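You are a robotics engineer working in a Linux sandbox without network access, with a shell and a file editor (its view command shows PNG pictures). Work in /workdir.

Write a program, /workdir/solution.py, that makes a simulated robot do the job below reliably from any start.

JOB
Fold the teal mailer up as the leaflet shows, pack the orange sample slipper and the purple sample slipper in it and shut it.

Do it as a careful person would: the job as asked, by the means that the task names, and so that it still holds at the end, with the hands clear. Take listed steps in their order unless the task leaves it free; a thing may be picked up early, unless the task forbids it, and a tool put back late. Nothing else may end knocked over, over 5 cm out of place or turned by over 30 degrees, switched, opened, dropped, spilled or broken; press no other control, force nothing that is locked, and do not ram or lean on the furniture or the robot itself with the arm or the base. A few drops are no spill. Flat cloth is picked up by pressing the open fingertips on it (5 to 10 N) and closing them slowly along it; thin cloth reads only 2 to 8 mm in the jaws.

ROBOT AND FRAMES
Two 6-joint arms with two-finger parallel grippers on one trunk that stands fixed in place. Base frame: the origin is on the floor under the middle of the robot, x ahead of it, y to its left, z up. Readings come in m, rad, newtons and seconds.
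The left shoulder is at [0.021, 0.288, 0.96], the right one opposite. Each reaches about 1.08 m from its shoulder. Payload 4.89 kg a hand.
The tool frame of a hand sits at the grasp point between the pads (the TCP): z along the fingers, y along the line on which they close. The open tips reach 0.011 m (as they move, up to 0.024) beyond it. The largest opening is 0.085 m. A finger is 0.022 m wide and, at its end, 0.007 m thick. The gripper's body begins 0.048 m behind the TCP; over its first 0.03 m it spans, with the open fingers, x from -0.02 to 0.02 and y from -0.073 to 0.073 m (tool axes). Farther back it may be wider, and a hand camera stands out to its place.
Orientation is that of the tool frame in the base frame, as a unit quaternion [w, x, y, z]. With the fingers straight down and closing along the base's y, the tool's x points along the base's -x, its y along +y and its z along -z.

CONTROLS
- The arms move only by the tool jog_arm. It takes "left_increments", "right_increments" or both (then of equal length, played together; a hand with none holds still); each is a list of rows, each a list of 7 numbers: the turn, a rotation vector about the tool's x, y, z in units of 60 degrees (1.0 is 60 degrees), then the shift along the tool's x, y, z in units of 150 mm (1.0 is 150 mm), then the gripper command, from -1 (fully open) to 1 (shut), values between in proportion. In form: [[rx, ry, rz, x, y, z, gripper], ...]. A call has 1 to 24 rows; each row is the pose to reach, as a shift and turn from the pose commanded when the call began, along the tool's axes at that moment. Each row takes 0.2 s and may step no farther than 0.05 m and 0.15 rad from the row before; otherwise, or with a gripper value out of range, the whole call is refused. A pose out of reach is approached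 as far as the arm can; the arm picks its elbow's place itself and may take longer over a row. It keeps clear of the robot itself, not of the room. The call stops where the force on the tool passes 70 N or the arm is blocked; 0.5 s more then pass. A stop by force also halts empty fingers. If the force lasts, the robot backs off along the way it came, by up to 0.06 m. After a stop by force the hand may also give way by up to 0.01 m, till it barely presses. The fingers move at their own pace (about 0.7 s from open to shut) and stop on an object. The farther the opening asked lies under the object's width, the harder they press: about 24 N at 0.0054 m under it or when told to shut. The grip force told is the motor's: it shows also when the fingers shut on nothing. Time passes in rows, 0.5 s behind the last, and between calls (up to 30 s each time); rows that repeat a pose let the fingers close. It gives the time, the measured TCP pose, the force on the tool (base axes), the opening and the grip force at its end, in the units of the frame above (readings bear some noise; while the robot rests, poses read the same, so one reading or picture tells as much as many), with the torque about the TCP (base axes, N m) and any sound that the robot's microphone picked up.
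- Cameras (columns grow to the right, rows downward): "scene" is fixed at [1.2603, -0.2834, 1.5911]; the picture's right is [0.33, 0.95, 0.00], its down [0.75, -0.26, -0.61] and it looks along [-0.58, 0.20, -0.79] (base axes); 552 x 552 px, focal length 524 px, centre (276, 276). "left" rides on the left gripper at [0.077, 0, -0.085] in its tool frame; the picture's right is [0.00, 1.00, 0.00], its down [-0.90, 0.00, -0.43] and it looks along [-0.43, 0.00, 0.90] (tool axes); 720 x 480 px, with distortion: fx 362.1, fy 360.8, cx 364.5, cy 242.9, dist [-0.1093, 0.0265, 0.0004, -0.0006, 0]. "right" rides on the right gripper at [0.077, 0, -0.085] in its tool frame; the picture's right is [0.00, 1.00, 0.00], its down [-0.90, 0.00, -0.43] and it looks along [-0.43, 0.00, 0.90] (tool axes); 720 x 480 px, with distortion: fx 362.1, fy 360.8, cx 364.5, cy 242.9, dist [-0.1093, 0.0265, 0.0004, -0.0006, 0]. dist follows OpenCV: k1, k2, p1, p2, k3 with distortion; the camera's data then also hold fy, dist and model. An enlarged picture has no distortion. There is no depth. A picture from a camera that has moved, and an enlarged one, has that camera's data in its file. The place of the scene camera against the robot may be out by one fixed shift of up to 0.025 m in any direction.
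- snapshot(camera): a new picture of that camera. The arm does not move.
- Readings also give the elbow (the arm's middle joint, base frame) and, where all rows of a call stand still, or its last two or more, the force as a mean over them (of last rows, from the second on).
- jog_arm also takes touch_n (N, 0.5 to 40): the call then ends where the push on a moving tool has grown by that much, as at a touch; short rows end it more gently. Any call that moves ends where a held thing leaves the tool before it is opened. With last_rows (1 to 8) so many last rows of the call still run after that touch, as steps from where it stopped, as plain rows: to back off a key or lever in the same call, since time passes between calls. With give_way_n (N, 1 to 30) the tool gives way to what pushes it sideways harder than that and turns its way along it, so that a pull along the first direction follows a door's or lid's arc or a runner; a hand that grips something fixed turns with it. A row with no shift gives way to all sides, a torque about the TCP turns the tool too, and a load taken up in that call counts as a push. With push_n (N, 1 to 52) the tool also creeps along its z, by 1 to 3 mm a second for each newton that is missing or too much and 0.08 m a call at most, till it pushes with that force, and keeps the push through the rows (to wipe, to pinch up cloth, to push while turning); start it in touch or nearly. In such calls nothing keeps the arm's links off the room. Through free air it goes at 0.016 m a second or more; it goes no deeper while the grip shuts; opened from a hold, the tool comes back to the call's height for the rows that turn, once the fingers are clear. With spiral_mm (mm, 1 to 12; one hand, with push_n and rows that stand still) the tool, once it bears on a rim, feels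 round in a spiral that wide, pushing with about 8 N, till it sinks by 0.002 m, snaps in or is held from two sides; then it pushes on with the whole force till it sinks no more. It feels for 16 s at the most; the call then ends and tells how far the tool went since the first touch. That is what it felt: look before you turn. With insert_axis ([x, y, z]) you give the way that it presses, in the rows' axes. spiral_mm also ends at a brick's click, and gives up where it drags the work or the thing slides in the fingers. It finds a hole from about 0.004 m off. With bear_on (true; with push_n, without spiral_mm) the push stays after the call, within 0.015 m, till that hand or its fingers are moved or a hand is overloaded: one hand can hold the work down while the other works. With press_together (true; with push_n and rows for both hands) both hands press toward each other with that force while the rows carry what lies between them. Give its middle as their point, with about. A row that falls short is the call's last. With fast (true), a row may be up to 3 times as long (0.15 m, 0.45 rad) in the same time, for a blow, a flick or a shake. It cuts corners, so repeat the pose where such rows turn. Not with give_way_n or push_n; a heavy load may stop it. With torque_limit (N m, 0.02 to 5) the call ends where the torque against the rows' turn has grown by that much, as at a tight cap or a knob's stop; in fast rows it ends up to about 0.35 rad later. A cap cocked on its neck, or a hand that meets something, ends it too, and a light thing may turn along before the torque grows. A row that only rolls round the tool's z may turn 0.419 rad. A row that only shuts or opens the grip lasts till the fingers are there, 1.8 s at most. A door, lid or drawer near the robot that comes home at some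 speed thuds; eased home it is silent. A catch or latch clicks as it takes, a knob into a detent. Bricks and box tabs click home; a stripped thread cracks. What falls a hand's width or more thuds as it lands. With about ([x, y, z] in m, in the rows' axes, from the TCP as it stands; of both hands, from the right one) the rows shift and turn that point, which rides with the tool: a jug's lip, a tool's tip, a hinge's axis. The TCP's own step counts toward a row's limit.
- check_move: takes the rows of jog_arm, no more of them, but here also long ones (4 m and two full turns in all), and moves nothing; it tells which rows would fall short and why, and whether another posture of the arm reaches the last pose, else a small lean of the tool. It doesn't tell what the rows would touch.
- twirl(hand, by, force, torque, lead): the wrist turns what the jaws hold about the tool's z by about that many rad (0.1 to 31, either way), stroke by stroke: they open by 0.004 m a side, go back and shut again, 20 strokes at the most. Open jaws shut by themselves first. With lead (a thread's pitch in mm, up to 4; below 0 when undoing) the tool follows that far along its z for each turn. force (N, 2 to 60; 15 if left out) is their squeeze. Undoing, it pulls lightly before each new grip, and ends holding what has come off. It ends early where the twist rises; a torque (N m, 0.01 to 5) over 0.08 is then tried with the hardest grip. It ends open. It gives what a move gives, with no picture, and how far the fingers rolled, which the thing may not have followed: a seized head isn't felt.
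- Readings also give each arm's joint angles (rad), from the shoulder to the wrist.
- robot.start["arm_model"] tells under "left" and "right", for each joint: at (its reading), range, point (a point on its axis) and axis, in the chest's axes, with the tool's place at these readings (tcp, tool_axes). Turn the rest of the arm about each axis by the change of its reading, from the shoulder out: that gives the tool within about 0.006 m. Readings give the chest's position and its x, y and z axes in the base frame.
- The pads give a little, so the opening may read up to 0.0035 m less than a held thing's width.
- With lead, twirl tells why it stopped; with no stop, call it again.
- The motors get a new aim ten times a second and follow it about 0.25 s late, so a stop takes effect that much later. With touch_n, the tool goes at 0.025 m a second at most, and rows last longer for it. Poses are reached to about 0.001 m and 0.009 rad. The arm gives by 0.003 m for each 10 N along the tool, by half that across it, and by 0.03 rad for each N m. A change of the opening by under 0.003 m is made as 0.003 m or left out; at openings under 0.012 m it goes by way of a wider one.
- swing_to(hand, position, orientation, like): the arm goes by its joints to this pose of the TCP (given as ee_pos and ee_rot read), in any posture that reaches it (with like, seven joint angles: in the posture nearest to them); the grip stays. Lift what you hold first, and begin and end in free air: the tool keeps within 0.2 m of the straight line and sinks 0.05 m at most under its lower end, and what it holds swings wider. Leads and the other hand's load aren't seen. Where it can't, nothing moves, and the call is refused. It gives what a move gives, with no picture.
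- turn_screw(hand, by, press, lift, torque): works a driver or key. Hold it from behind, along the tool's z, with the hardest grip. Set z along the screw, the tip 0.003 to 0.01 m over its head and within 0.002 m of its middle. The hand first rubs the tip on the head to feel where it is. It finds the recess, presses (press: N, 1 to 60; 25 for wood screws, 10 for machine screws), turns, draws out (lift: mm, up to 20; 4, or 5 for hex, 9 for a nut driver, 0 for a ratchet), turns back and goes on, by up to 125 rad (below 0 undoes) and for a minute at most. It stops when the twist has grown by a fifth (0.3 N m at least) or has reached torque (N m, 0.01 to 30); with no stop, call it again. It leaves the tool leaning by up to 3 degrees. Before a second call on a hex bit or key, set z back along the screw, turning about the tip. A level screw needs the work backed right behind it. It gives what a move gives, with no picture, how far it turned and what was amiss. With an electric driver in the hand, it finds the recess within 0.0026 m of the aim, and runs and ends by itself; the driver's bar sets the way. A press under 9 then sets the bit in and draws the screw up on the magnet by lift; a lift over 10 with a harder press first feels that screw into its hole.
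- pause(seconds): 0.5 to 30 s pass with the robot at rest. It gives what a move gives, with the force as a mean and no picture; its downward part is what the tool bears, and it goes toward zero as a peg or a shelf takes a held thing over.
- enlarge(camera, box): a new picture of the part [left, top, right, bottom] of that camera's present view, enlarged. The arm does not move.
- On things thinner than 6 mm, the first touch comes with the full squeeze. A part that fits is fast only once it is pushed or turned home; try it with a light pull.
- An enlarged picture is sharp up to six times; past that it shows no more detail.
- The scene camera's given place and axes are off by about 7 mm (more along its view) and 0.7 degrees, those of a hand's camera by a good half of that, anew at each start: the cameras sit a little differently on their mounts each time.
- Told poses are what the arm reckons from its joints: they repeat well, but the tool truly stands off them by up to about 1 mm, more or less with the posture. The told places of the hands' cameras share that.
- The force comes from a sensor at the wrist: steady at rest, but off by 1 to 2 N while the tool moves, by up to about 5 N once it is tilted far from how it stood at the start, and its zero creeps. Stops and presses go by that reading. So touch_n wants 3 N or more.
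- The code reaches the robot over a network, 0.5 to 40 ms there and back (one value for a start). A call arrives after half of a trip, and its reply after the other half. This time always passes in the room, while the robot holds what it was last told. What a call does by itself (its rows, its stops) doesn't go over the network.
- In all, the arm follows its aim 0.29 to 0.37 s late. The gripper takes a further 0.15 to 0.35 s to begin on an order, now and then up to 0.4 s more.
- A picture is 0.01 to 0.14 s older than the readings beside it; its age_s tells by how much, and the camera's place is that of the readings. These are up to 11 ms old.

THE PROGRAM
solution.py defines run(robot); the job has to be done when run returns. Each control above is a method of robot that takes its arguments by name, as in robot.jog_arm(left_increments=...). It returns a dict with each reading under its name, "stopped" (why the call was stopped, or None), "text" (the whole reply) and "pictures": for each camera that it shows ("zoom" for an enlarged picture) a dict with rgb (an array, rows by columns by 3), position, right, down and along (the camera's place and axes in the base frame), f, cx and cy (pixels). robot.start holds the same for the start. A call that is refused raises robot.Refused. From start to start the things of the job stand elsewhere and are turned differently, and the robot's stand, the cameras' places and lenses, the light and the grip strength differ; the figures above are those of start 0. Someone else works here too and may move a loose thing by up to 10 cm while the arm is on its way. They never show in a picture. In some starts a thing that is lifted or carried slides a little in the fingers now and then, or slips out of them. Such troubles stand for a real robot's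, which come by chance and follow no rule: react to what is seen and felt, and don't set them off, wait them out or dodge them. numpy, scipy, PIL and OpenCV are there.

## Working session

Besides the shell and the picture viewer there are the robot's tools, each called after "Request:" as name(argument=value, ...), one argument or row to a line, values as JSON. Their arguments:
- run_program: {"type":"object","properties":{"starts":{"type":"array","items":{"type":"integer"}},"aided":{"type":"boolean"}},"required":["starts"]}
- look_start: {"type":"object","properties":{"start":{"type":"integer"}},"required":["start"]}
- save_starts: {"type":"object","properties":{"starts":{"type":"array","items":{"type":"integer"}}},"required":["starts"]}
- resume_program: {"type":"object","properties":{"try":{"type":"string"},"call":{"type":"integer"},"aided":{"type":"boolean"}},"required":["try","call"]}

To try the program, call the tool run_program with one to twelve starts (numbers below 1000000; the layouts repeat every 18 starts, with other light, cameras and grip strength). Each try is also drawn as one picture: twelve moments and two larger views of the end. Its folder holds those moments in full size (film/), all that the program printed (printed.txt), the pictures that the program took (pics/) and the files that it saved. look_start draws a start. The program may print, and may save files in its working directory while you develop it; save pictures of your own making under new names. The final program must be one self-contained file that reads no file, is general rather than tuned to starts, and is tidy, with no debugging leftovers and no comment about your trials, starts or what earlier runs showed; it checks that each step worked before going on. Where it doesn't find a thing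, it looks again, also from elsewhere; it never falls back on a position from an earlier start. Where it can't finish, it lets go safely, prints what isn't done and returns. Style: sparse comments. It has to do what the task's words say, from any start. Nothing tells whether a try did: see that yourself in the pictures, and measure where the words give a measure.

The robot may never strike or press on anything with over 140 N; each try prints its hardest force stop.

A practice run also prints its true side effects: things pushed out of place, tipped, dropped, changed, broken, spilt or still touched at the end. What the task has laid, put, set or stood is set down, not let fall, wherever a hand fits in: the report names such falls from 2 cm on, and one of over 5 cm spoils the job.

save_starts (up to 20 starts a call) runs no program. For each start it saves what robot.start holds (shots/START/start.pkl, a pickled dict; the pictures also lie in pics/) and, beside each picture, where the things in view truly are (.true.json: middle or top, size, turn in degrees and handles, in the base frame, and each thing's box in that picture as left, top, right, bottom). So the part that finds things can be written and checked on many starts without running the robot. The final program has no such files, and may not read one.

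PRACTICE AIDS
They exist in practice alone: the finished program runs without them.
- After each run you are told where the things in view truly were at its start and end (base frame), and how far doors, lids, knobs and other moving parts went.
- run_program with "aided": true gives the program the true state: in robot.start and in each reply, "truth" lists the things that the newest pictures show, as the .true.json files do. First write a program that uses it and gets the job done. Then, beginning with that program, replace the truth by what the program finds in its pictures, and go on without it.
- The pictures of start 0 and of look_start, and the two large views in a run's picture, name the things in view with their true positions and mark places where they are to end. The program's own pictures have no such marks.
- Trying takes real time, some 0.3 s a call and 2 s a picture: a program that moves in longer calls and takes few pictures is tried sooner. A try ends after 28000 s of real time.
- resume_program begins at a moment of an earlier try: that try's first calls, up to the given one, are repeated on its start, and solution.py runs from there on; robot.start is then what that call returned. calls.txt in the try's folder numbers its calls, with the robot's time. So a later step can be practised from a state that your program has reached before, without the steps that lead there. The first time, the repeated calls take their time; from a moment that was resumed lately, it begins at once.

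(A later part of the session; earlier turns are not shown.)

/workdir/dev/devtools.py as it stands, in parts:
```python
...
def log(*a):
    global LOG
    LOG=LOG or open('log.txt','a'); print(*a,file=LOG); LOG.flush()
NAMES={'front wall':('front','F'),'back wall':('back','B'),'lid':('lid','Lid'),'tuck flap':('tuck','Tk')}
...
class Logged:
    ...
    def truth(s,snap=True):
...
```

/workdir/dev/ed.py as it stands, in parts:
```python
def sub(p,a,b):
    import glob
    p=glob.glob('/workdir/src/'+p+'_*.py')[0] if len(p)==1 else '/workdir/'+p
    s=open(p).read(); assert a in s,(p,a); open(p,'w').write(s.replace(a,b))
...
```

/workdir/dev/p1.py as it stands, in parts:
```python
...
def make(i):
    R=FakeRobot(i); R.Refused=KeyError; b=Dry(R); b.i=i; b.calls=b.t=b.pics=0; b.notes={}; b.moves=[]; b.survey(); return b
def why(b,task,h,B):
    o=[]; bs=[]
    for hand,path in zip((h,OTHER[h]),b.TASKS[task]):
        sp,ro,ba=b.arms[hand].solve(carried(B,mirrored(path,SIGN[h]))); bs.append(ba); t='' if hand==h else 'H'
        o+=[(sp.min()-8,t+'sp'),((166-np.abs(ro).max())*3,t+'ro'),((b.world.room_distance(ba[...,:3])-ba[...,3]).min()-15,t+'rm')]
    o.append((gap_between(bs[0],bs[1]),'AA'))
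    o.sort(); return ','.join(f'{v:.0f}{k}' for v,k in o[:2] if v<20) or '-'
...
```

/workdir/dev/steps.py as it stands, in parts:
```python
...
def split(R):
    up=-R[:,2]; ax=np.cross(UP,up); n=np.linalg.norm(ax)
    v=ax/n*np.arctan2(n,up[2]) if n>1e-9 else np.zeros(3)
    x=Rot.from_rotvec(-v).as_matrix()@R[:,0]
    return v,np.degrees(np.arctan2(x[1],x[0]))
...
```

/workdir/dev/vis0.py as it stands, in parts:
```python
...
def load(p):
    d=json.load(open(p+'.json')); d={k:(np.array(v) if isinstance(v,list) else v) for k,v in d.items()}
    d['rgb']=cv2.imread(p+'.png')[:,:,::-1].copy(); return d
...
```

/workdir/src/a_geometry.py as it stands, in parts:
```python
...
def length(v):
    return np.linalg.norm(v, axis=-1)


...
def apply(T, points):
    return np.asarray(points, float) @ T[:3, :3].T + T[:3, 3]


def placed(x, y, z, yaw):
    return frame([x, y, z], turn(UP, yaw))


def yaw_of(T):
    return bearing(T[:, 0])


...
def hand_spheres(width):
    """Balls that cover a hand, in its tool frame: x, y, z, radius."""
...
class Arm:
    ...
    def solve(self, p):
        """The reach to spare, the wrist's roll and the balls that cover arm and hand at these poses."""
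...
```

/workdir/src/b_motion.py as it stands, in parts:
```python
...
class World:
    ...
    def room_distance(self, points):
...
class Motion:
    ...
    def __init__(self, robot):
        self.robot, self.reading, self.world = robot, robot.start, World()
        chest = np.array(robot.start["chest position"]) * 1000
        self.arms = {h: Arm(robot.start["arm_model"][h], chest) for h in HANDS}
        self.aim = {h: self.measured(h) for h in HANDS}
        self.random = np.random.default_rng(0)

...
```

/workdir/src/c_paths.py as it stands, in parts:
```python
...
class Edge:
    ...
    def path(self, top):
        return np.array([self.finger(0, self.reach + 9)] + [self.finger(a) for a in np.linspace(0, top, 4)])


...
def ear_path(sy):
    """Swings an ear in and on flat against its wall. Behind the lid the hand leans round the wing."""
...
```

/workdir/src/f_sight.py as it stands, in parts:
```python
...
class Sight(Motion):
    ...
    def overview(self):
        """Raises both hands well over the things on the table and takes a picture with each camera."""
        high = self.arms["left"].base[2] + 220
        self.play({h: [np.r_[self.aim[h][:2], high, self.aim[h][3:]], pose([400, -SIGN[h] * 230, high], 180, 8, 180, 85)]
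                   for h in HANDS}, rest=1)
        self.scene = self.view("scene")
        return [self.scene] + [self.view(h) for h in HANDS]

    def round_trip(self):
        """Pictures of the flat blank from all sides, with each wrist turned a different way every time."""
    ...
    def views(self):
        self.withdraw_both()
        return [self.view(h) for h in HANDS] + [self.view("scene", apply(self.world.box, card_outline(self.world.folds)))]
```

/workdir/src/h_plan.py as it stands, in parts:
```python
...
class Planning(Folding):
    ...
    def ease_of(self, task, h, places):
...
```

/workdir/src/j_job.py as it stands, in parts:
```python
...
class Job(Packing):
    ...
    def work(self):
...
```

```bash
cd /workdir && cat src/h_plan.py src/i_pack.py src/j_job.py dev/devtools.py dev/dry2.py dev/d.sh dev/l.sh dev/p1.py dev/ed.py dev/t4.py
```

```text
from g_steps import *


def between(A, B, count=14, bulge=(0, 0), pace=1.0):
    """Places on the way from A to B, with the way bent by the bulge and the turn made early or late."""
    turned = wrap(yaw_of(B) - yaw_of(A))
    return [placed(*(A[:3, 3] + (B - A)[:3, 3] * s + np.r_[bulge, 0] * sin(180 * s)), yaw_of(A) + turned * s ** pace)
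            for s in np.linspace(0, 1, count)]


def tasks():
    """For each fold: poses of the working hand, taken to be the right one, and a pose of the holding hand."""
    middle = pose([-20, -10, 5], 225, 15, 180)
    return {
        "front": (np.vstack([front_edge(1).path(55)[::2], front_path([12, 60, 170])]), pose([0, 28, 5], 135, 22, 90)),
        "lift back": (back_edge(1).path(85)[::2], moved(middle, [50, 0, 0])),
        "back": (back_path([32, 70, 110, 170]), pose([-152, -15, 8], 225, 25, 180)),
        "ears": (np.vstack([ear_path(1)[::6], ear_path(-1)[::6]]), middle),
        "stand": (upright_path()[::6], middle),
        "side": (side_work()[::4], middle),
        "wing": (wing_path()[::6], WALL_TOP),
        "shut": (np.vstack([tuck_path(0)[::11], shutting_path(0)[::4]]), BACKSTOP),
    }


class Planning(Folding):
    """Chooses where on the table the work is done, and by which hand."""

    TASKS = tasks()

    def ease_of(self, task, h, places):
        eases, balls = [], []
        for hand, path in zip((h, OTHER[h]), self.TASKS[task]):
            poses = np.vstack([carried(B, mirrored(path, SIGN[h])) for B in places])
            eases.append(self.ease(hand, poses, SLIPPERS).reshape(len(places), -1).min(1))
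            balls.append(self.arms[hand].solve(poses)[2].reshape(len(places), -1, 4))
        apart = [gap_between(*pair) + (12 if task in ("wing", "shut") else 45) for pair in zip(*balls)]
        return np.minimum.reduce(eases + [apart, self.world.support(poses[:, :3]) - 25])

    def lie_of(self, places, folds, avoid=()):
        """How much room the mailer has in each of these places, and how well its base lies on the table."""
        outline, base = card_outline(folds), np.c_[PANELS["base"][3], np.zeros(4)]
        points = np.array([apply(B, outline) for B in places])
        others = [name for name in SLIPPERS if name not in avoid]
        room = np.minimum(self.world.room_distance(points) - 15, self.world.slipper_distance(points, others))
        return room.min(1), self.world.support(np.array([apply(B, base) for B in places])).min(1)

    def discomfort(self, places, todo, start):
        """Adds up how far each of these folds, made by the better of its hands, falls short of easy."""
        total = np.array(start, float)
        for task, hands in todo:
            k = np.flatnonzero(total < total.min() + 120)
            ease = np.max([self.ease_of(task, h, [places[i] for i in k]) for h in hands], 0)
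            total[np.setdiff1d(np.arange(len(total)), k)] = np.inf
            total[k] += (22 - ease).clip(0) ** 2 / 25
        return total

    def working_place(self, todo, avoid):
        folds = {**self.world.folds, "front": 90}
        places = [placed(*apply(self.world.corner, [u, v, 0]), yaw) for u in range(150, 421, 25)
                  for v in range(120, 421, 25) for yaw in range(-130, -59, 10)]
        room, support = self.lie_of(places, folds, avoid)
        places = [B for B, r, s in zip(places, room, support) if r > 15 and s > 15]
        if not places:
            raise Trouble("there is no free place on the table to work in")
        awkward = [length(B[:2, 3] - [520, 0]) / 25 + abs(wrap(yaw_of(B) + 90 - bearing(B[:2, 3]) / 2)) / 4 for B in places]
        return places[np.argmin(self.discomfort(places, todo, awkward))]

    def way_to_carry(self, start, goal, avoid):
        """The hand, its grip on the front wall and the places through which it takes the mailer."""
        folds, best = {**self.world.folds, "front": 90}, (-np.inf,)
        ends = [np.minimum(found.min(), cap) for found, cap in zip(self.lie_of([start, goal], folds, avoid), (12, 0))]
        bulges = sorted(grid(*[(-100, -50, 0, 50, 100)] * 2).reshape(-1, 2), key=length)
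        for stops in (between(start, goal, 14, bulge, pace) for bulge in bulges for pace in (1, 0.7, 1.5)):
            lie = min(found.min() - end for found, end in zip(self.lie_of(stops, folds, avoid), ends))
            if lie > best[0]:
                for h in HANDS:
                    for grip in (pose([0, -HALF_Y, 36], camera) for camera in (0, 180)):
                        ease = self.ease(h, [carried(B, grip) for B in stops], SLIPPERS).min() - 10
                        best = max(best, (min(lie, ease), ease, h, grip, stops), key=lambda found: found[:2])
            if best[0] > -1:
                break
        return best[0], best[2:]

    def front_place(self, goal, avoid):
        """Where the blank has to be slid for the front wall's fold, and the way on from there."""
        box, shifts = self.world.box, grid(np.arange(-330, 61, 30), np.arange(-300, 391, 30), [0]).reshape(-1, 3)
        places = [frame(shift) @ box for shift in shifts]
        room, support = self.lie_of(places, self.world.folds, avoid)
        least = min(self.lie_of([box], self.world.folds, avoid)[0][0], 12) - 1
        places = [B for B, r, s in zip(places, room, support) if r > least and s > -15]
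        score = np.minimum(self.ease_of("front", "right", places), 20) - [length((B - box)[:3, 3]) / 30 for B in places]
        best = (-np.inf,)
        for i in np.argsort(-score)[:15]:
            if score[i] <= best[0]:
                break
            sliding = self.lie_of(between(box, places[i], 8), self.world.folds, avoid)[0].min() - least
            carrying, way = self.way_to_carry(places[i], goal, avoid)
            best = max(best, (score[i] + min(sliding, carrying + 1, 0), places[i], way), key=lambda found: found[0])
        return best[1:]

    def way_to_drag(self, goal):
        fingers = [(h, pose([0, 58, CARD], camera)) for h in HANDS for camera in range(0, 360, 90)]
        return max(fingers, key=lambda f: self.ease(f[0], [carried(B, f[1]) for B in between(self.world.box, goal, 5)]).min())

    def working_space(self, place, todo):
        """Balls that cover the hands at work on a mailer in this place."""
        balls = [self.arms[hand].solve(carried(place, mirrored(path, SIGN[h])))[2].reshape(-1, 4)
                 for task, hands in todo for h in hands for hand, path in zip((h, OTHER[h]), self.TASKS[task])]
        return np.vstack(balls)

    def free_places(self, name, balls):
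        """Places for a slipper that keep clear of these balls, of the other things and of the table's edges."""
        world, places, room = self.world, [], []
        rim = grid(np.linspace(-1, 1, 5), (-1, 1), [0]).reshape(-1, 3) * [*SLIPPER_HALF, 0]
        balls = balls[balls[:, 2] - balls[:, 3] < world.table + 80]
        for u, v, yaw in grid(np.arange(50, 720, 30), np.arange(50, 720, 30), np.arange(0, 180, 45)).reshape(-1, 3):
            T = world.corner @ placed(u, v, 0, yaw)
            places.append(T)
            room.append((slipper_gap(T, balls[:, :3]) - balls[:, 3]).min() - 10)
        points = np.array([apply(T, rim) for T in places])
        room = np.minimum.reduce([room, world.support(points).min(1) - 5, world.room_distance(points).min(1) - 25,
                                  world.slipper_distance(points, (name,)).min(1) - 30]).clip(None, 15)
        return [T for T, r in zip(places, room) if r >= room.max() - 3]
from h_plan import *


SLOTS = (32, -29)


class Packing(Planning):
    """Moves the slippers."""

    GRIPS, GRIP_COSTS = slipper_grips()

    def grip_ease(self, h, name, place, grips):
        far_off = pose([200, -SIGN[OTHER[h]] * 800, 1400], 180)
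        ease = self.clearance(h, carried(place, grips), far_off, skip=(name,), blunt=True)
        near = [grips, moved(grips, UP * 20), moved(grips, -45 * tool_axes(grips)[..., 2])]
        return np.minimum(ease, self.ease(h, carried(place, np.vstack(near)), SLIPPERS).reshape(3, -1).min(0) + 6)

    def best_grip(self, name, start, goals):
        """The hand, grip and goal with which a slipper is best taken from its start to one of these goals."""
        best = (0, None)
        for h in HANDS:
            taking = np.minimum(self.grip_ease(h, name, start, self.GRIPS), 10)
            k = np.flatnonzero(taking > 1)
            for goal in goals if len(k) else ():
                ease = np.minimum(taking[k], self.grip_ease(h, name, goal, moved(self.GRIPS[k], width=58)))
                score = np.where(ease > 1, 30 + ease - self.GRIP_COSTS[k], 0)
                best = max(best, (score.max(), (h, self.GRIPS[k[score.argmax()]], goal)), key=lambda found: found[0])
        return best[1]

    def move_slipper(self, name, h, grip, goal):
        start, arm = self.world.slippers[name], self.arms[h]
        take, put = carried(start, grip), carried(goal, moved(grip, width=28))
        over = moved(put, UP * (85 if goal[2, 3] > self.world.table + 2 else 20))
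        self.give_room(h, resample([moved(take, UP * 60), over], 60, 30))
        self.travel(h, moved(take, -40 * tool_axes(take)[:, 2]), (name,))
        self.go(h, take, step=12, rest=1)
        self.shift(h, width=28, rest=4)
        self.shift(h, UP * 20, step=12)
        tcp, R = tcp_of(take)
        sole = apply(start, grid(np.linspace(-55, 55, 5), (-13, 13), [15]).reshape(-1, 3))
        arm.load = np.c_[(sole - tcp) @ R, np.full(len(sole), 15)]
        try:
            self.travel(h, over, (name,))
        finally:
            arm.load = arm.load[:0]
        self.go(h, moved(put, UP * 10), step=15)
        self.go(h, put, step=5, rest=1)
        self.world.slippers[name] = goal
        self.shift(h, width=min(self.width(h) + 24, 85), rest=3, loose=True)
        self.shift(h, -45 * tool_axes(put)[:, 2], step=20)

    def set_aside(self, name, balls, onwards=()):
        """Moves a slipper to the nearest free place; with goals given, to one from which it can go on to them."""
        start = self.world.slippers[name]
        places = sorted(self.free_places(name, balls), key=lambda T: length((T - start)[:3, 3]))
        places = [T for T in places if min(length((T[:3, 3] - arm.base)[:2]) for arm in self.arms.values()) < 800]
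        for place in places[:60:2]:
            for goal in (place, place @ placed(0, 0, 0, 180)):
                move = self.best_grip(name, start, [goal])
                if move and (not onwards or self.best_grip(name, goal, onwards)):
                    return self.move_slipper(name, *move)
        raise Trouble(f"the {name} slipper cannot be reached")

    def packed(self, name):
        p = (np.linalg.inv(self.world.box) @ self.world.slippers[name])[:3, 3]
        return abs(p[0]) < 35 and abs(p[1]) < 50

    def pack(self, name):
        taken = [(np.linalg.inv(self.world.box) @ T)[1, 3] for other, T in self.world.slippers.items()
                 if other != name and self.packed(other)]
        y = SLOTS[bool(taken and taken[0] > 0)]
        goals = [self.world.box @ placed(-12 * cos(yaw), y, CARD + 0.5, yaw) for yaw in (0, 180)]
        move = self.best_grip(name, self.world.slippers[name], goals)
        if move:
            return self.move_slipper(name, *move)
        card = apply(self.world.box, card_outline(self.world.folds))
        self.set_aside(name, np.c_[card, np.full(len(card), 45)], goals)
from i_pack import *


FOLDS = ([(task, (h,)) for task in ("ears", "side", "wing") for h in HANDS]
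         + [(task, HANDS) for task in ("lift back", "back", "stand", "shut")])


class Job(Packing):
    def step(self, what, done, action, tries=3):
        for _ in range(tries):
            if done():
                return
            try:
                action()
            except (Trouble, self.robot.Refused) as trouble:
                print(f"{what}: {trouble}")
                self.come_free()
            self.look()
        if not done():
            raise Trouble(what + " did not work")

    def come_free(self):
        for h in sorted(HANDS, key=lambda h: -self.aim[h][2]):
            self.adopt(h)
            if self.aim[h][2] < self.world.table + 280:
                if self.width(h) > 1.5:
                    self.shift(h, width=min(self.width(h) + 16, 85), rest=3, loose=True)
                self.shift(h, UP * 4 - 25 * tool_axes(self.aim[h])[:, 2], step=10, loose=True)

    def lay_out(self):
        """Decides where to work and takes a slipper that lies there out of the way."""
        world = self.world
        far = [name for name, T in world.slippers.items() if length(T[:2, 3]) > 780]
        self.place = self.working_place(FOLDS, far)
        self.first_place, (_, _, stops) = self.front_place(self.place, far)
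        card = np.vstack([apply(B, card_outline({})) for B in between(world.box, self.first_place, 6)]
                         + [apply(B, card_outline({"front": 90, "left front ear": -45, "right front ear": -45}))
                            for B in stops])
        balls = np.vstack([np.c_[card, np.full(len(card), 10)], self.working_space(self.place, FOLDS),
                           self.working_space(self.first_place, [("front", ("right",))])])
        for name in set(SLIPPERS) - set(far):
            self.step(f"moving the {name} slipper aside",
                      lambda: (slipper_gap(world.slippers[name], balls[:, :3]) - balls[:, 3]).min() > 0,
                      lambda: self.set_aside(name, balls))

    def near(self, place, within):
        return length((place - self.world.box)[:2, 3]) + 3 * abs(wrap(yaw_of(place) - yaw_of(self.world.box))) < within

    def fold(self, what, done, task, hands, action):
        """Makes one fold, after moving the mailer if it lies where that fold cannot be made."""
        def attempt():
            ease, h = max((min(self.ease_of(task, h, [self.world.box])[0], 25), h) for h in hands)
            if ease < 0:
                place = self.working_place([(task, hands)] * 6 + self.todo, SLIPPERS)
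                if not self.near(place, 15):
                    return self.carry(*self.way_to_carry(self.world.box, place, SLIPPERS)[1])
            action(h)

        self.step(what, done, attempt, 4)
        self.todo = [entry for entry in self.todo if entry != (task, hands)]

    def work(self):
        world, folds, self.todo = self.world, self.world.folds, FOLDS
        self.survey()
        self.lay_out()
        self.step("sliding the blank", lambda: length((self.first_place - world.box)[:2, 3]) < 20,
                  lambda: self.drag(*self.way_to_drag(self.first_place), self.first_place))
        self.step("folding the front wall", lambda: folds["front"] > 78, lambda: self.fold_front("right"))
        self.step("turning the blank", lambda: self.near(self.place, 25),
                  lambda: self.carry(*self.way_to_carry(world.box, self.place, SLIPPERS)[1]))
        self.fold("lifting the back wall", lambda: folds["back"] > 22, "lift back", HANDS, self.lift_back)
        self.fold("folding the back wall", lambda: folds["back"] > 80, "back", HANDS, self.fold_back)
        for h in HANDS:
            self.fold(f"folding the {h} ears", lambda: min(folds[h + " front ear"], folds[h + " back ear"]) >= 80,
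                      "ears", (h,), self.fold_ears)
        self.fold("standing the walls upright", lambda: min(folds["front"], folds["back"]) > 87,
                  "stand", HANDS, self.stand_walls)
        for h in HANDS:
            self.fold(f"folding the {h} side", lambda: folds[h + " wall"] > 80, "side", (h,), self.fold_side)
        for name in sorted(SLIPPERS, key=lambda name: -length(world.slippers[name][:2, 3])):
            self.step(f"packing the {name} slipper", lambda: self.packed(name), lambda: self.pack(name), 6)
        for h in HANDS:
            self.fold(f"folding the {h} wing", lambda: folds[h + " wing"] > 84, "wing", (h,), self.fold_wing)
        self.fold("shutting the lid", lambda: folds["lid"] > 85, "shut", HANDS, self.shut_lid)
import sys,inspect; sys.path.insert(0,'/workdir/src')
from a_geometry import *
np.set_printoptions(precision=1,suppress=True,linewidth=200)
LOG=None
def log(*a):
    global LOG
    LOG=LOG or open('log.txt','a'); print(*a,file=LOG); LOG.flush()
NAMES={'front wall':('front','F'),'back wall':('back','B'),'lid':('lid','Lid'),'tuck flap':('tuck','Tk')}
for s in ('left','right'):
    for k,v,c in (('front ear','front ear','fe'),('back ear','back ear','be'),('outer wall','wall','O'),('wall top','strip','T'),('inner wall','inner','I'),('lid wing','wing','W')): NAMES[f'{s} {k}']=(f'{s} {v}',s[0]+c)
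def true_box(T):
    A=[];C=[]
    for n,p in (('',(0,0)),(' front wall',(0,-67.6)),(' back wall',(0,67.6)),(' left outer wall',(-100.5,0)),(' right outer wall',(100.5,0))):
        t=T.get('teal mailer'+n)
        if t: A.append(p); C.append(np.array(t['pivot' if n else 'centre'][:2])*1000)
    if not A: return None
    A=np.array(A,float);C=np.array(C); a=A-A.mean(0); c=C-C.mean(0)
    y=T['teal mailer']['yaw'] if 'teal mailer' in T else None
    if len(A)>1:
        y2=np.degrees(np.arctan2((a[:,0]*c[:,1]-a[:,1]*c[:,0]).sum(),(a*c).sum())); y=y2 if y is None else y+np.clip(wrap(y2-y),-0.4,0.4)*(len(A)>2)
    if y is None: return None
    return placed(*(C.mean(0)-turn(UP,y)[:2,:2]@A.mean(0)),739.5,y)
def true_leaflet(t):
    return placed(*(np.array(t['centre'][:2])*1000-96.5*heading(t['yaw']+90)[:2]),739.5,t['yaw'])
def true_slipper(t):
    return placed(*(np.array(t['centre'][:2])*1000),t['centre'][2]*1000-21.5,t['yaw']+90)
class Logged:
    n=0; fresh={}; seen=None
    def note(s,r):
        if s.seen is None: s.seen={}
        s.fresh={t['name']:t for t in r.get('truth',[])}; s.seen.update(s.fresh)
    def angles(s):
        o=' '.join(f"{c}={s.fresh['teal mailer '+k]['now']:.0f}" for k,(v,c) in NAMES.items() if 'teal mailer '+k in s.fresh and abs(s.fresh['teal mailer '+k]['now'])>1.5)
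        m=s.fresh.get('teal mailer')
        if m:
            c=apply(np.linalg.inv(s.world.box),np.array(m['centre'])*1000); dy=wrap(m['yaw']-yaw_of(s.world.box))
            if length(c[:2])>1.2 or abs(dy)>0.9 or m['tilt']: o+=f" | BOX {c} {dy:.1f} tilt {m['tilt']}"
        return o
    def call(s,name,**k):
        r=super().call(name,**k); s.n+=1; s.note(r)
        who=[f.function for f in inspect.stack(0)[1:8] if f.function not in ('play','go','shift','call','run','<module>','attempt','_run_code','_run_module_as_main')][:2]
        o=f"#{s.n} {'<'.join(who)} "
        if name=='jog_arm':
            Bi=np.linalg.inv(s.world.box)
            for h in HANDS:
                f=Bi[:3,:3]@s.force(h)
                if h+'_increments' in k: o+=f"{h[0].upper()}{apply(Bi,s.measured(h)[:3])} f{f} w{s.width(h):.0f} "
                elif length(f)>4: o+=f"({h[0]} f{f.round()}) "
            extra=[l for l in r['text'].split('\n') if not any(l.startswith(p) for p in ("stopped in","stops so far","t:",'left_','right_','chest','left joints allow','right joints allow'))]
            log(o+s.angles(),('STOP '+r['stopped'][:90]) if r['stopped'] else '',*extra)
        else: log(o+name,k.get('camera',''),s.angles())
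        return r
    def truth(s,snap=True):
        if snap: s.call('snapshot',camera='scene')
        W=s.world; B=true_box(s.fresh)
        if B is not None: W.box=B
        for k,(v,c) in NAMES.items():
            if 'teal mailer '+k in s.seen: W.folds[v]=s.seen['teal mailer '+k]['now']
        if 'mailer leaflet' in s.seen: W.leaflet=true_leaflet(s.seen['mailer leaflet'])
        for c in ('orange','purple'):
            if c+' sample slipper' in s.seen: W.slippers[c]=true_slipper(s.seen[c+' sample slipper'])
        log('truth',W.box[:2,3],round(yaw_of(W.box),1))
    def zoom(s,p,half,c='scene'):
        pic=s.robot.start['pictures'].get(c) or s.call('snapshot',camera=c)['pictures'][c]
        d=apply(s.world.box,p)/1000-pic['position']; z=d@pic['along']
        u=pic['cx']+pic['f']*(d@pic['right'])/z; v=pic['cy']+pic['f']*(d@pic['down'])/z; e=half/1000*pic['f']/z
        H,W=pic['rgb'].shape[:2]; u=np.clip(u,e,W-e); v=np.clip(v,e,H-e)
        s.call('enlarge',camera=c,box=[int(u-e),int(v-e),int(u+e),int(v+e)])
# kinematic dry run of the whole job: dry2.py [layouts]
from dry import *
from j_job import *
import time,traceback
CORN=pickle.load(open('/workdir/dev/corners.pkl','rb'))
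class Dry(Job):
    def who(s): return '<'.join([f.function for f in inspect.stack(0)[2:12] if f.function not in ('play','go','shift','nudge','<lambda>','step','work','<module>','withdraw_both','look','route')][:2])
    def play(s,paths,step=40,degrees=7.5,rest=0,loose=False):
        rows=s.rows(paths,step,degrees); s.calls+=-(-len(next(iter(rows.values())))//24); s.t+=0.2*(len(next(iter(rows.values())))+rest)+0.5
        for h,r in rows.items():
            spare,roll,b=s.arms[h].solve(r); c,rad=b[...,:3],b[...,3]
            m={'spare':spare.min()-5,'roll':173-np.abs(roll).max(),'room':(s.world.room_distance(c)-rad).min()-12,'arms':gap_between(b,s.arms[OTHER[h]].solve(s.aim[OTHER[h]])[2])-4}
            w=s.who()
            if 'slipper' not in w: m['slipper']=(s.world.slipper_distance(c)-rad).min()+3
            for k,v in m.items():
                if v<0: s.notes[f'{w} {h[0]} {k}']=min(round(v),s.notes.get(f'{w} {h[0]} {k}',0))
            s.aim[h]=r[-1]
    def measured(s,h): return s.aim[h].copy() if hasattr(s,'aim') else super().measured(h)
    def width(s,h): return s.aim[h][6] if hasattr(s,'aim') else 85
    def press(s,h,p,force): s.travel(h,moved(p,UP*8)); s.go(h,p)
    def bite(s,h,touch,normal,force): s.travel(h,moved(touch,normal*7+UP*9)); s.go(h,touch); s.f=force+1; s.n=normal@s.world.box[:3,:3]; return None
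    def felt(s,h,zero): return s.n*s.f*1.2+UP*s.f*0.6 if zero is None else UP*30
    def best_hold(s,*a):
        p,r=super().best_hold(*a)
        if r<3: s.notes['HOLD '+s.who()]=round(r)
        return p,r
    def view(s,*a): s.pics+=1
    def look(s,*a): s.views()
    def confirm(s,*a): pass
    def come_free(s): traceback.print_exc(limit=-4); raise SystemError
    def survey(s):
        T=truths(s.i); W=s.world; W.box=true_box(T); W.leaflet=true_leaflet(T['mailer leaflet']); W.corner=CORN[s.i].copy(); W.corner[2,3]=739.5
        W.slippers={c:true_slipper(T[c+' sample slipper']) for c in SLIPPERS}; s.B0=W.box
        s.overview(); s.round_trip()
    def carry(s,h,grip,stops): s.moves.append(f'C{h[0]}>{stops[-1][0,3]:.0f},{stops[-1][1,3]:.0f},{yaw_of(stops[-1]):.0f}'); super().carry(h,grip,stops)
    def move_slipper(s,name,h,grip,goal):
        s.moves.append(f'{name[0]}{h[0]}({grip[0]:.0f},{length(grip[3:5]):.0f})>{goal[0,3]:.0f},{goal[1,3]:.0f}'); super().move_slipper(name,h,grip,goal)
if __name__=='__main__':
  for i in [int(a) for a in sys.argv[1:]] or range(18):
    R=FakeRobot(i); R.Refused=KeyError; b=Dry(R); b.i=i; b.calls=b.t=b.pics=0; b.notes={}; b.moves=[]; t=time.time()
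    try: b.work()
    except SystemError: pass
    except Trouble: traceback.print_exc(limit=-4)
    f=lambda B: f'({B[0,3]:.0f},{B[1,3]:.0f},{yaw_of(B):.0f})'
    print(i,f(b.B0),*[f(getattr(b,k)) for k in ('first_place',) if hasattr(b,k)],*b.moves,f'calls {b.calls} pics {b.pics} t {b.t:.0f} cpu {time.time()-t:.0f}',b.notes,flush=True)
#!/bin/bash
# dry runs on two processors
cd /workdir/dev; export OMP_NUM_THREADS=1 OPENBLAS_NUM_THREADS=1
echo ${@:-$(seq 0 17)} | tr ' ' '\n' | xargs -P2 -I{} sh -c 'python3 dry2.py {} > /tmp/dry{}.txt 2>&1'
for i in ${@:-$(seq 0 17)}; do grep -v '\^\^\|~~\|^    \|^Traceback' /tmp/dry$i.txt | sed 's/File "\/workdir\/[a-z]*\///' | cut -c1-420; done
#!/bin/bash
# l.sh [exclude regex] : the last run's log; angles are shown only where they changed
python3 - "$1" "$2" <<'P'
import sys,glob,re
f=sorted(glob.glob(f'/workdir/runs/{sys.argv[2]}*'))[-1]+'/log.txt'
last={}; box=''
for l in open(f):
    l=re.sub(r' +',' ',l.rstrip()).replace('[ ','[').replace('. ',' ').replace('.]',']').replace(' ]',']').replace('<_run_code','')
    if sys.argv[1] and re.search(sys.argv[1].replace('\\|','|'),l) and 'STOP' not in l: continue
    def sub(m):
        k,v=m.group(1),int(m.group(2))
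        if k in last and abs(last[k]-v)<2: return ''
        last[k]=v; return m.group(0)
    l=re.sub(r' (F|B|Lid|Tk|[lr](?:fe|be|O|T|I|W))=(-?\d+)',sub,l)
    m=re.search(r' \| BOX.*?tilt \S+',l)
    if m:
        if m.group(0)==box: l=l.replace(box,'')
        box=m.group(0)
    print(l[:240])
P
from dry2 import *
def make(i):
    R=FakeRobot(i); R.Refused=KeyError; b=Dry(R); b.i=i; b.calls=b.t=b.pics=0; b.notes={}; b.moves=[]; b.survey(); return b
def why(b,task,h,B):
    o=[]; bs=[]
    for hand,path in zip((h,OTHER[h]),b.TASKS[task]):
        sp,ro,ba=b.arms[hand].solve(carried(B,mirrored(path,SIGN[h]))); bs.append(ba); t='' if hand==h else 'H'
        o+=[(sp.min()-8,t+'sp'),((166-np.abs(ro).max())*3,t+'ro'),((b.world.room_distance(ba[...,:3])-ba[...,3]).min()-15,t+'rm')]
    o.append((gap_between(bs[0],bs[1]),'AA'))
    o.sort(); return ','.join(f'{v:.0f}{k}' for v,k in o[:2] if v<20) or '-'
if __name__=='__main__':
  for i,P in ((4,[(532,12,-110),(532,12,-90),(470,12,-90),(470,12,-75)]),(1,[(506,-246,-110),(470,-200,-110),(470,-200,-90)]),(14,[(470,150,-90),(470,150,-75)])):
    b=make(i)
    for x,y,a in P:
        B=placed(x,y,739.5,a); print(i,x,y,a,' '.join(f"{t}[{why(b,t,'left',B)}|{why(b,t,'right',B)}]" for t in FOLDS))
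def sub(p,a,b):
    import glob
    p=glob.glob('/workdir/src/'+p+'_*.py')[0] if len(p)==1 else '/workdir/'+p
    s=open(p).read(); assert a in s,(p,a); open(p,'w').write(s.replace(a,b))
def swap(p,a,z,b):
    import glob
    p=glob.glob('/workdir/src/'+p+'_*.py')[0] if len(p)==1 else '/workdir/'+p
    s=open(p).read(); i=s.index(a); j=s.index(z,i+1) if z else len(s); open(p,'w').write(s[:i]+b+s[j:])
import pickle,json,glob,sys; sys.path.insert(0,'/workdir/dev')
from devtools import *
from vis0 import ortho
def truths(i):
    T={}
    for f in glob.glob(f'/workdir/shots/{i}/pics/*.true.json'):
        d=json.load(open(f)); d=d if isinstance(d,list) else d.get('things',d)
        for t in d: T[t['name']]=t
    return T
def start(i): return pickle.load(open(f'/workdir/shots/{i}/start.pkl','rb'))
if __name__=='__main__':
    ims=[]
    for i in (6,7,9,12,17,3):
        s=start(i); L=true_leaflet(truths(i)['mailer leaflet']); p={k:(np.array(v) if isinstance(v,(list,tuple)) else v) for k,v in s['pictures']['scene'].items()}
        im=np.ascontiguousarray(ortho(p,L,(-600,500),(-700,400),0,0.45)[:,:,::-1])
        for v in range(-600,500,100):
            cv2.line(im,(int((v+600)*.45),0),(int((v+600)*.45),999),(0,255,255) if v else (0,0,255),1); cv2.line(im,(0,int((400-v)*.45)),(999,int((400-v)*.45)),(0,255,255) if v else (0,0,255),1)
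        ims.append(im[:495,:495])
    cv2.imwrite('/workdir/pics/t.png',np.vstack([np.hstack(ims[:3]),np.hstack(ims[3:])]))
```

View /workdir/start0/pics/000_scene.png

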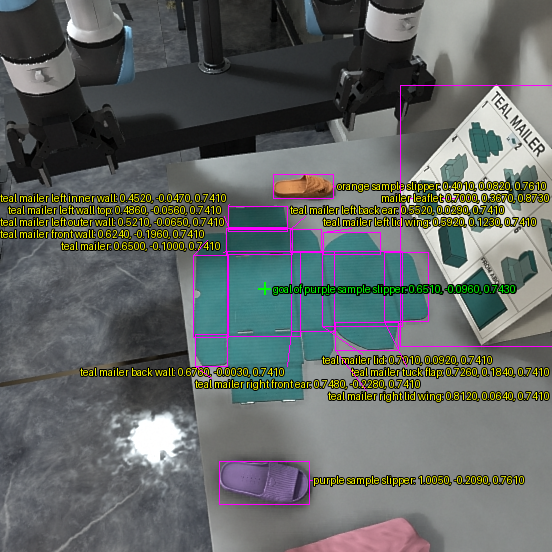

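```bash
cd /workdir && cat dev/dry.py dev/s_pack.py && cat dev/mont.py dev/hands.py && cat > /tmp/a.py <<'E'
import sys; sys.path.insert(0,'/workdir/dev')
from ed import *
sub('h','np.vstack([ear_path(1)[::6], ear_path(-1)[::6]])','np.vstack([ear_path(1)[::3], ear_path(-1)[::6]])')
E
python3 /tmp/a.py; time dev/d.sh
```

```text
from t4 import *
class FakeRobot:
    def __init__(s,i): s.start=start(i)
def explain(s,h,p,skip=()):
    spare,roll,b=s.arms[h].solve(p); c,r=b[...,:3],b[...,3]; th=s.arms[OTHER[h]].solve(s.aim[OTHER[h]])[2][0]
    room=s.world.room_distance(c)-r; things=s.world.things_distance(c,None,skip)-r
    arms=(cdist(c.reshape(-1,3),th[:,:3])-th[:,3]).min(1).reshape(r.shape)-r
    return f'spare {spare.min():.0f} roll {np.abs(roll).max():.0f} room {room.min():.0f}@{room.min(0).argmin()} things {things.min():.0f}@{things.min(0).argmin()} arms {arms.min():.0f}'
import sys; sys.path.insert(0,'/workdir/dev')
from devtools import *
from e_steps import *
DONE={'front':90,'back':90}
for s in ('left','right'): DONE.update({f'{s} {k}':90 for k in ('front ear','back ear','wall','strip','inner')})
def slipper_grips():
    strap=[np.r_[29,0,15+9*abs(sin(lean))+22*sin(pitch),pitch,lean,camera,62] for camera in (90,270) for lean in range(-60,61,10) for pitch in (8,)]
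    return np.array(strap)
class J(Logged,Steps):
    def said(s,*a): log(*a)
    def show(s,name):
        s.truth(); t=s.seen[name+' sample slipper']; S=np.linalg.inv(s.world.box)@s.world.slippers[name]; log(name,S[:3,3],round(yaw_of(S)),t['tilt'],t['size'],t['foot_top_z'])
    def move_slipper(s,name,goals):
        S=s.world.slippers[name]; G=slipper_grips(); best=(-99,)
        for h in HANDS:
            rest=s.rest_pose(OTHER[h])
            room=np.minimum(s.clearance(h,carried(S,G),rest,skip=(name,),blunt=True),12)-length(G[:,3:5])/10-abs(G[:,3])/3
            for T in goals:
                r=np.minimum(room,s.clearance(h,carried(T,moved(G,width=58)),rest,skip=(name,),blunt=True)-length(G[:,3:5])/10)
                best=max(best,(r.max(),h,G[r.argmax()],T),key=lambda b:b[0])
        room,h,grip,T=best; log('grip',room,h,grip,yaw_of(T))
        s.withdraw(OTHER[h])
        p=carried(S,grip); back=-tool_axes(p)[:,2]
        s.travel(h,moved(p,back*35)); s.go(h,p,step=15,rest=1); [(s.shift(h,width=w,rest=3,loose=True), log(s.reading[h+"_grasp_force"])) for w in (46,42,38,30)]; s.call("snapshot",camera=h); s.show(name)
        s.shift(h,UP*30,step=15); s.show(name)
        del s.world.slippers[name]
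        balls=apply(S,[(x,y,15) for x in (-55,-28,0,28,55) for y in (-13,13)]); tcp,R=tcp_of(p)
        s.arms[h].load=np.c_[(balls-tcp)@R,np.full(len(balls),15)]
        q=carried(T,moved(grip,width=30))
        s.travel(h,moved(q,UP*85)); s.call('snapshot',camera=h)
        s.go(h,moved(q,UP*10),step=20); s.go(h,moved(q,UP*3),step=5); s.go(h,q,step=5,rest=1)
        s.arms[h].load=np.zeros((0,4)); s.show(name)
        s.shift(h,width=58,rest=3,loose=True); s.shift(h,-tool_axes(q)[:,2]*90); s.call('snapshot',camera=h); s.show(name)
def run(robot):
    b=J(robot); b.note(robot.start); b.truth()
    b.world.leaflet=true_leaflet({'centre':[.656,.509],'yaw':12}); b.world.folds.update(DONE)
    b.world.corner=placed(290,-140,740,3)
    for h in HANDS: b.withdraw(h)
    b.truth(); log(b.world.slippers.keys())
    b.world.slippers.setdefault('orange',true_slipper({'centre':[.366,-.021,.761],'yaw':-50})); b.world.slippers.setdefault('purple',true_slipper({'centre':[.955,.184,.761],'yaw':-9}))
    B=b.world.box
    b.move_slipper('orange',[B@placed(-12*cos(a),32,3.5,a) for a in (0,180)])
    b.move_slipper('purple',[B@placed(-12*cos(a),-29,3.5,a) for a in (0,180)])
import sys,glob
from PIL import Image, ImageDraw
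# mont.py run [cols] [size] ids...
run=glob.glob(f'/workdir/runs/{int(sys.argv[1]):03d}_*')[0]
cols=int(sys.argv[2]); size=int(sys.argv[3]); ids=sys.argv[4:]
fs=sorted(glob.glob(run+'/pics/*.png'))
if ids and ids[0]=='film': fs=sorted(glob.glob(run+'/film/*.png'))
elif ids and ids[0].startswith('-'): fs=fs[int(ids[0]):]
elif ids: fs=[f for i in ids for f in fs if int(f.split('/')[-1].split('_')[0])==int(i)]
else: fs=[f for f in fs if not f.split('/')[-1].startswith('000')]
ims=[Image.open(f).convert('RGB') for f in fs]
ims=[im.resize((size,int(size*im.size[1]/im.size[0])),Image.LANCZOS) for im in ims]
h=max(im.size[1] for im in ims)
W=Image.new('RGB',(size*min(cols,len(ims)),h*((len(ims)+cols-1)//cols)))
for k,(f,im) in enumerate(zip(fs,ims)):
    ImageDraw.Draw(im).text((3,3),f.split('/')[-1],fill=(255,255,0))
    W.paste(im,(size*(k%cols),h*(k//cols)))
W.save('/workdir/pics/t.png')
import glob,cv2,numpy as np,sys
# hands.py [n] [cols] [width]: the last run's last n hand pictures
n,c,w=[int(a) for a in (sys.argv[1:]+['8','4','480'][len(sys.argv)-1:])]
run=sorted(glob.glob('/workdir/runs/*'))[-1]
fs=[f for f in sorted(glob.glob(run+'/pics/*.png')) if 'scene' not in f][-n:]
ims=[cv2.resize(cv2.imread(f),(w,w*2//3),interpolation=cv2.INTER_AREA) for f in fs]
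for f,im in zip(fs,ims): cv2.putText(im,f.split('/')[-1][:-4],(3,14),0,0.5,(0,255,255),1)
c=min(c,len(ims)); ims+=[ims[0]*0]*(-len(ims)%c)
cv2.imwrite('/workdir/pics/t.png',np.vstack([np.hstack(ims[k:k+c]) for k in range(0,len(ims),c)]))
0 (650,-100,-15) (650,-100,-15) ol(29,8)>344,276 Cl>453,-46,-90 pr(29,41)>485,-58 ol(29,8)>424,-58 calls 265 pics 55 t 526 cpu 8 {'fold_ears<attempt l room': -9}
1 (662,-501,-53) (512,-351,-53) ol(29,8)>682,79 Cr>476,-206,-110 Cr>494,-189,-80 pr(29,22)>524,-172 ol(29,8)>468,-206 calls 289 pics 61 t 597 cpu 12 {}
2 (733,81,28) (733,81,28) ol(29,8)>290,42 Cl>513,3,-90 pl(29,31)>545,-9 ol(29,8)>484,-9 calls 266 pics 55 t 532 cpu 7 {}
3 (785,5,67) (695,-55,67) ol(29,13)>295,250 Cr>470,5,-90 pr(29,51)>502,17 ol(29,13)>441,17 calls 274 pics 58 t 558 cpu 6 {}
4 (698,18,-5) (698,18,-5) ol(29,22)>290,242 Cl>448,-5,-90 pl(29,22)>480,-17 ol(29,13)>419,7 calls 269 pics 55 t 546 cpu 6 {}
5 (745,20,-24) (745,20,-24) ol(29,8)>384,26 Cl>524,27,-90 pl(29,41)>556,39 ol(29,8)>495,15 calls 264 pics 55 t 522 cpu 6 {}
6 (746,-161,-43) (716,-161,-43) ol(29,8)>628,317 Cr>524,12,-90 pr(48,40)>824,-198 pr(29,22)>556,24 ol(29,8)>495,0 calls 284 pics 61 t 567 cpu 8 {}
7 (805,7,46) (745,-53,46) ol(29,8)>380,332 Cr>448,-14,-90 pr(-48,20)>796,-122 pr(29,22)>480,-2 ol(29,8)>419,-26 calls 287 pics 61 t 586 cpu 9 {}
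8 (709,-325,-44) (619,-295,-44) ol(29,8)>689,204 Cr>502,-53,-90 pr(29,22)>534,-65 ol(29,8)>473,-65 calls 276 pics 58 t 562 cpu 7 {}
9 (831,201,61) (651,81,61) ol(29,13)>340,395 Cl>508,53,-90 pl(29,41)>540,41 ol(29,13)>479,65 calls 272 pics 58 t 552 cpu 7 {}
10 (674,-111,-89) (644,-111,-89) Cl>508,16,-90 pr(29,22)>540,28 ol(29,8)>479,28 calls 261 pics 55 t 525 cpu 6 {}
11 (716,-53,5) (716,-53,5) ol(29,13)>314,273 Cr>451,-22,-90 pl(29,22)>483,-34 ol(29,13)>422,-10 calls 267 pics 55 t 538 cpu 6 {}
12 (749,92,41) (719,62,41) ol(29,8)>379,337 Cl>517,13,-90 pl(29,31)>549,25 ol(29,8)>488,25 calls 277 pics 58 t 564 cpu 8 {}
13 (779,25,13) (779,25,13) ol(29,8)>355,4 Cr>500,10,-90 pl(29,31)>532,-2 ol(29,8)>471,22 calls 265 pics 55 t 530 cpu 6 {}
14 (732,121,14) (732,121,14) ol(-15,10)>333,343 Cl>493,89,-90 pl(29,22)>525,77 ol(29,13)>464,101 calls 266 pics 55 t 543 cpu 7 {}
15 (729,195,35) (699,165,35) ol(29,8)>362,386 Cl>486,104,-90 pl(-15,20)>853,323 pl(29,22)>518,116 ol(29,8)>457,92 calls 284 pics 61 t 576 cpu 9 {}
16 (693,-48,56) (693,-48,56) ol(29,8)>292,35 Cr>510,-50,-90 pl(29,22)>542,-62 ol(29,8)>481,-38 calls 265 pics 55 t 537 cpu 7 {}
17 (801,-6,41) (741,-6,41) ol(29,13)>327,238 Cr>502,23,-90 pl(29,51)>777,-92 pr(29,22)>534,35 ol(29,13)>473,35 calls 287 pics 61 t 586 cpu 7 {}
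real	1m11.926s
user	2m14.144s
sys	0m4.425s
```

```bash
cd /workdir/dev && cat > /tmp/b.py <<'E'
import sys; sys.path.insert(0,'/workdir/dev')
from p1 import *
b=make(0); B=placed(453,-46,739.5,-90); b.world.box=B
p=b.on(ear_path(1),'left'); sp,ro,ba=b.arms['left'].solve(p); d=b.world.room_distance(ba[...,:3])-ba[...,3]
print(d.min(1),d.argmin(1),len(hand_spheres(0)))
print(b.world.leaflet[:3,3],yaw_of(b.world.leaflet), b.world.corner[:3,3],yaw_of(b.world.corner))
for t,hs in FOLDS: print(t,hs,[ (round(b.ease_of(t,h,[B])[0]),why(b,t,h,B)) for h in hs])
print(apply(np.linalg.inv(b.world.corner),B[:3,3]))
E
python3 /tmp/b.py
```

```text
[64.2 56.6 44.1 29.  14.5  2.5 30.6 63.4 88.  88.  88.  88.  88.  88.  88.  88.  88.  88.  88.  88. ] [57 57 57 57 57 57 57 56 43 43 43 43 43 43 43 43 43 43 43 43] 43
[689.9 271.  739.5] -6.000000000000001 [ 229.5 -213.7  739.5] -7.499999999999999
ears ('left',) [(14, '11AA,14rm')]
ears ('right',) [(56, '11AA')]
side ('left',) [(37, '-')]
side ('right',) [(67, '-')]
wing ('left',) [(73, '-')]
wing ('right',) [(73, '-')]
lift back ('left', 'right') [(60, '-'), (36, '-')]
back ('left', 'right') [(18, '-'), (11, '11ro')]
stand ('left', 'right') [(73, '-'), (73, '-')]
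shut ('left', 'right') [(28, '16AA'), (35, '-')]
[199.7 195.4   0. ]
```

```bash
cd /workdir && df -h . | tail -1 && du -sh runs shots && mkdir -p data && cat > /tmp/a.py <<'E'
import sys; sys.path.insert(0,'/workdir/dev')
from ed import *
sub('h','ear_path(1)[::3]','ear_path(1)[[0, 3, 5, 8, 12, 19]]')
E
python3 /tmp/a.py
cat > dev/aided.py <<'E'
import sys,os,pickle,copy,traceback; sys.path.insert(0,'/workdir/dev')
from devtools import *
from j_job import *
CORN=pickle.load(open('/workdir/dev/corners.pkl','rb'))
def start_no(): return int(os.path.basename(os.getcwd()).split('start')[1].split('_')[0])
def state(W): return copy.deepcopy(W.__dict__)
class Recorded(Logged):
    """keeps pictures, readings and truth as a dataset"""
    def __init__(s,robot):
        super().__init__(robot); s.shots=[]; s.looks=[]; s.lastpos={}; s.note(robot.start)
    def note(s,r):
        super().note(r)
        for n,t in s.fresh.items():
            if 'slipper' in n or n in('teal mailer','mailer leaflet'):
                c=np.r_[np.array(t['centre'])*1000,t['yaw']]
                if n in s.lastpos and length((c-s.lastpos[n])[:3])>8: log('   MOVED',n,s.lastpos[n],'->',c,'tilt',t['tilt'])
                s.lastpos[n]=c
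    def call(s,name,**k):
        r=super().call(name,**k)
        if name in('snapshot','enlarge'):
            p=dict(next(iter(r['pictures'].values()))); p['rgb']=cv2.imencode('.webp',p['rgb'],[cv2.IMWRITE_WEBP_QUALITY,101])[1].tobytes()
            s.shots.append({'n':s.n,'name':name,'camera':k['camera'],'picture':p,'reading':{a:b for a,b in s.reading.items() if a not in('pictures','text','truth','arm_model')},'truth':s.fresh})
        return r
    def mark(s,kind,before):
        s.looks.append({'kind':kind,'shots':s.shots,'before':before,'after':state(s.world)}); s.shots=[]
    def dump(s):
        st=dict(s.robot.start); name=os.path.basename(os.getcwd())
        pickle.dump({'start':st,'looks':s.looks},open(f'/workdir/data/{name}.pkl','wb'))
class Aided(Recorded,Job):
    def absorb(s):
        s.fresh={}
        for shot in s.shots: s.fresh.update(shot['truth'])
        s.truth(False); log('STATE',' '.join(f'{c}={s.world.folds[v]:.0f}' for k,(v,c) in NAMES.items() if abs(s.world.folds[v])>1.5).replace('=',':'),
            'unseen:',[c for k,(v,c) in NAMES.items() if 'teal mailer '+k not in s.fresh])
    def survey(s):
        s.truth(False); s.world.corner=CORN[start_no()%18].copy(); s.world.corner[2,3]=739.5
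        s.overview(); s.absorb(); s.round_trip(); s.absorb(); s.mark('survey',None)
    def look(s):
        before=state(s.world); s.views(); s.absorb(); s.mark('look',before)
    def step(s,what,done,action,tries=3):
        def logged():
            log('STEP',what,'at call',s.n)
            try: action()
            except Exception as e: log('TROUBLE',what,repr(e)); raise
        super().step(what,done,logged,tries)
def run(robot,cls=Aided):
    b=cls(robot)
    try: b.work(); log('DONE'); print('done')
    except Exception as e: log('FAILED',traceback.format_exc()); print('failed',repr(e))
    finally: b.dump()
E
cat > solution.py <<'E'
import sys; sys.path.insert(0,'/workdir/dev')
from aided import run
E
cd dev && python3 -c "
import cv2,numpy as np,time
im=cv2.imread('/workdir/start0/pics/000_left.png'); t=time.time(); b=cv2.imencode('.webp',im,[cv2.IMWRITE_WEBP_QUALITY,101])[1]; print(len(b),time.time()-t,(cv2.imdecode(b,1)==im).all()); t=time.time(); print(len(cv2.imencode('.png',im)[1]),time.time()-t)"
```

```text
/dev/vda        252G  1.5G   80G   2% /
49M	runs
77M	shots
343658 0.20148873329162598 True
530635 0.011703968048095703
```

Request:
run_program(
  starts=[4],
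  aided=true,
)

```text
start 4: the program ran to its end; ended at 328 s after 190 calls; force stops 0; side effects: none; picture: runs/048_start4/film.png
truly, at the start (base frame, m): teal mailer middle [0.698, 0.018, 0.741], turned -5.0 degrees; orange sample slipper middle [0.366, -0.021, 0.761], turned -50.0 degrees; teal mailer inside top [0.698, 0.022, 0.743], turned -5.0 degrees; purple sample slipper middle [0.955, 0.184, 0.761], turned -9.0 degrees; teal mailer left lid wing middle [0.6, 0.226, 0.741], turned to 0.0 degrees (shut 90.0, open 0.0); teal mailer lid middle [0.713, 0.215, 0.741], turned to -0.0 degrees (shut 90.0, open 0.0); teal mailer left back ear middle [0.578, 0.126, 0.741], turned to 0.0 degrees (shut 90.0, open 0.0); teal mailer tuck flap middle [0.721, 0.31, 0.741], turned to -0.0 degrees (shut 90.0, open 0.0); teal mailer back wall middle [0.706, 0.117, 0.741], turned to -0.0 degrees (shut 90.0, open 0.0); mailer leaflet middle [0.656, 0.509, 0.873], turned 12.0 degrees; teal mailer left front ear middle [0.562, -0.071, 0.741], turned to -0.0 degrees (shut 90.0, open 0.0); teal mailer right lid wing middle [0.827, 0.208, 0.741], turned to 0.0 degrees (shut 90.0, open 0.0); teal mailer left outer wall middle [0.565, 0.028, 0.741], turned to 0.0 degrees (shut 90.0, open 0.0); teal mailer left wall top middle [0.529, 0.031, 0.741], turned to 0.0 degrees (shut 90.0, open 0.0); teal mailer front wall middle [0.69, -0.082, 0.741], turned to 0.0 degrees (shut 90.0, open 0.0); teal mailer left inner wall middle [0.494, 0.034, 0.741], turned to 0.0 degrees (shut 90.0, open 0.0)
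truly, at the end (base frame, m): teal mailer middle [0.492, 0.005, 0.741], turned -90.0 degrees; orange sample slipper middle [0.321, 0.002, 0.761], turned 4.0 degrees; teal mailer inside top [0.496, 0.005, 0.743], turned -90.0 degrees; purple sample slipper middle [0.955, 0.184, 0.761], turned -9.0 degrees; teal mailer right lid wing middle [0.603, -0.108, 0.867], turned to 1.3 degrees (shut 90.0, open 0.0); teal mailer tuck flap middle [0.632, 0.006, 0.955], turned to 1.2 degrees (shut 90.0, open 0.0); teal mailer left lid wing middle [0.602, 0.12, 0.867], turned to 1.4 degrees (shut 90.0, open 0.0); teal mailer right front ear middle [0.402, -0.115, 0.77], turned to -41.3 degrees (shut 90.0, open 0.0); teal mailer left front ear middle [0.451, 0.103, 0.776], turned to 89.3 degrees (shut 90.0, open 0.0); teal mailer lid middle [0.603, 0.006, 0.865], turned to 0.7 degrees (shut 90.0, open 0.0); teal mailer left back ear middle [0.541, 0.106, 0.781], turned to 84.7 degrees (shut 90.0, open 0.0); teal mailer front wall middle [0.421, 0.005, 0.774], turned to 83.0 degrees (shut 90.0, open 0.0); teal mailer right wall top middle [0.493, -0.164, 0.741], turned to -0.0 degrees (shut 90.0, open 0.0); teal mailer right outer wall middle [0.493, -0.128, 0.742], turned to 0.0 degrees (shut 90.0, open 0.0); teal mailer right inner wall middle [0.493, -0.199, 0.741], turned to -0.0 degrees (shut 90.0, open 0.0); teal mailer left wall top middle [0.492, 0.175, 0.742], turned to 0.0 degrees (shut 90.0, open 0.0)
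truly, parts that move: teal mailer left lid wing turns from 90 (shut) to 0 (open) degrees: 0 at the start, 0 to 1.4 on the way, 1.4 at the end; teal mailer lid turns from 90 (shut) to 0 (open) degrees: -0 at the start, -0 to 14.7 on the way, 0.7 at the end; teal mailer left back ear turns from 90 (shut) to 0 (open) degrees: 0 at the start, -26.3 to 160.8 on the way, 84.7 at the end; teal mailer tuck flap turns from 90 (shut) to 0 (open) degrees: -0 at the start, -0 to 1.7 on the way, 1.2 at the end; teal mailer back wall turns from 90 (shut) to 0 (open) degrees: -0 at the start, -0 to 148.6 on the way, 70.6 at the end; teal mailer left front ear turns from 90 (shut) to 0 (open) degrees: -0 at the start, -78.9 to 169.5 on the way, 89.3 at the end; teal mailer right lid wing turns from 90 (shut) to 0 (open) degrees: 0 at the start, 0 to 9 on the way, 1.3 at the end; teal mailer left outer wall turns from 90 (shut) to 0 (open) degrees: 0 at the start, -0.1 to 0.1 on the way, 0 at the end
folding the right ears: the right hand has no room at its goal
folding the right ears: the right hand has no room at its goal
folding the right ears: the right hand has no room at its goal
folding the right ears: the right hand has no room at its goal
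failed Trouble('folding the right ears did not work')
```

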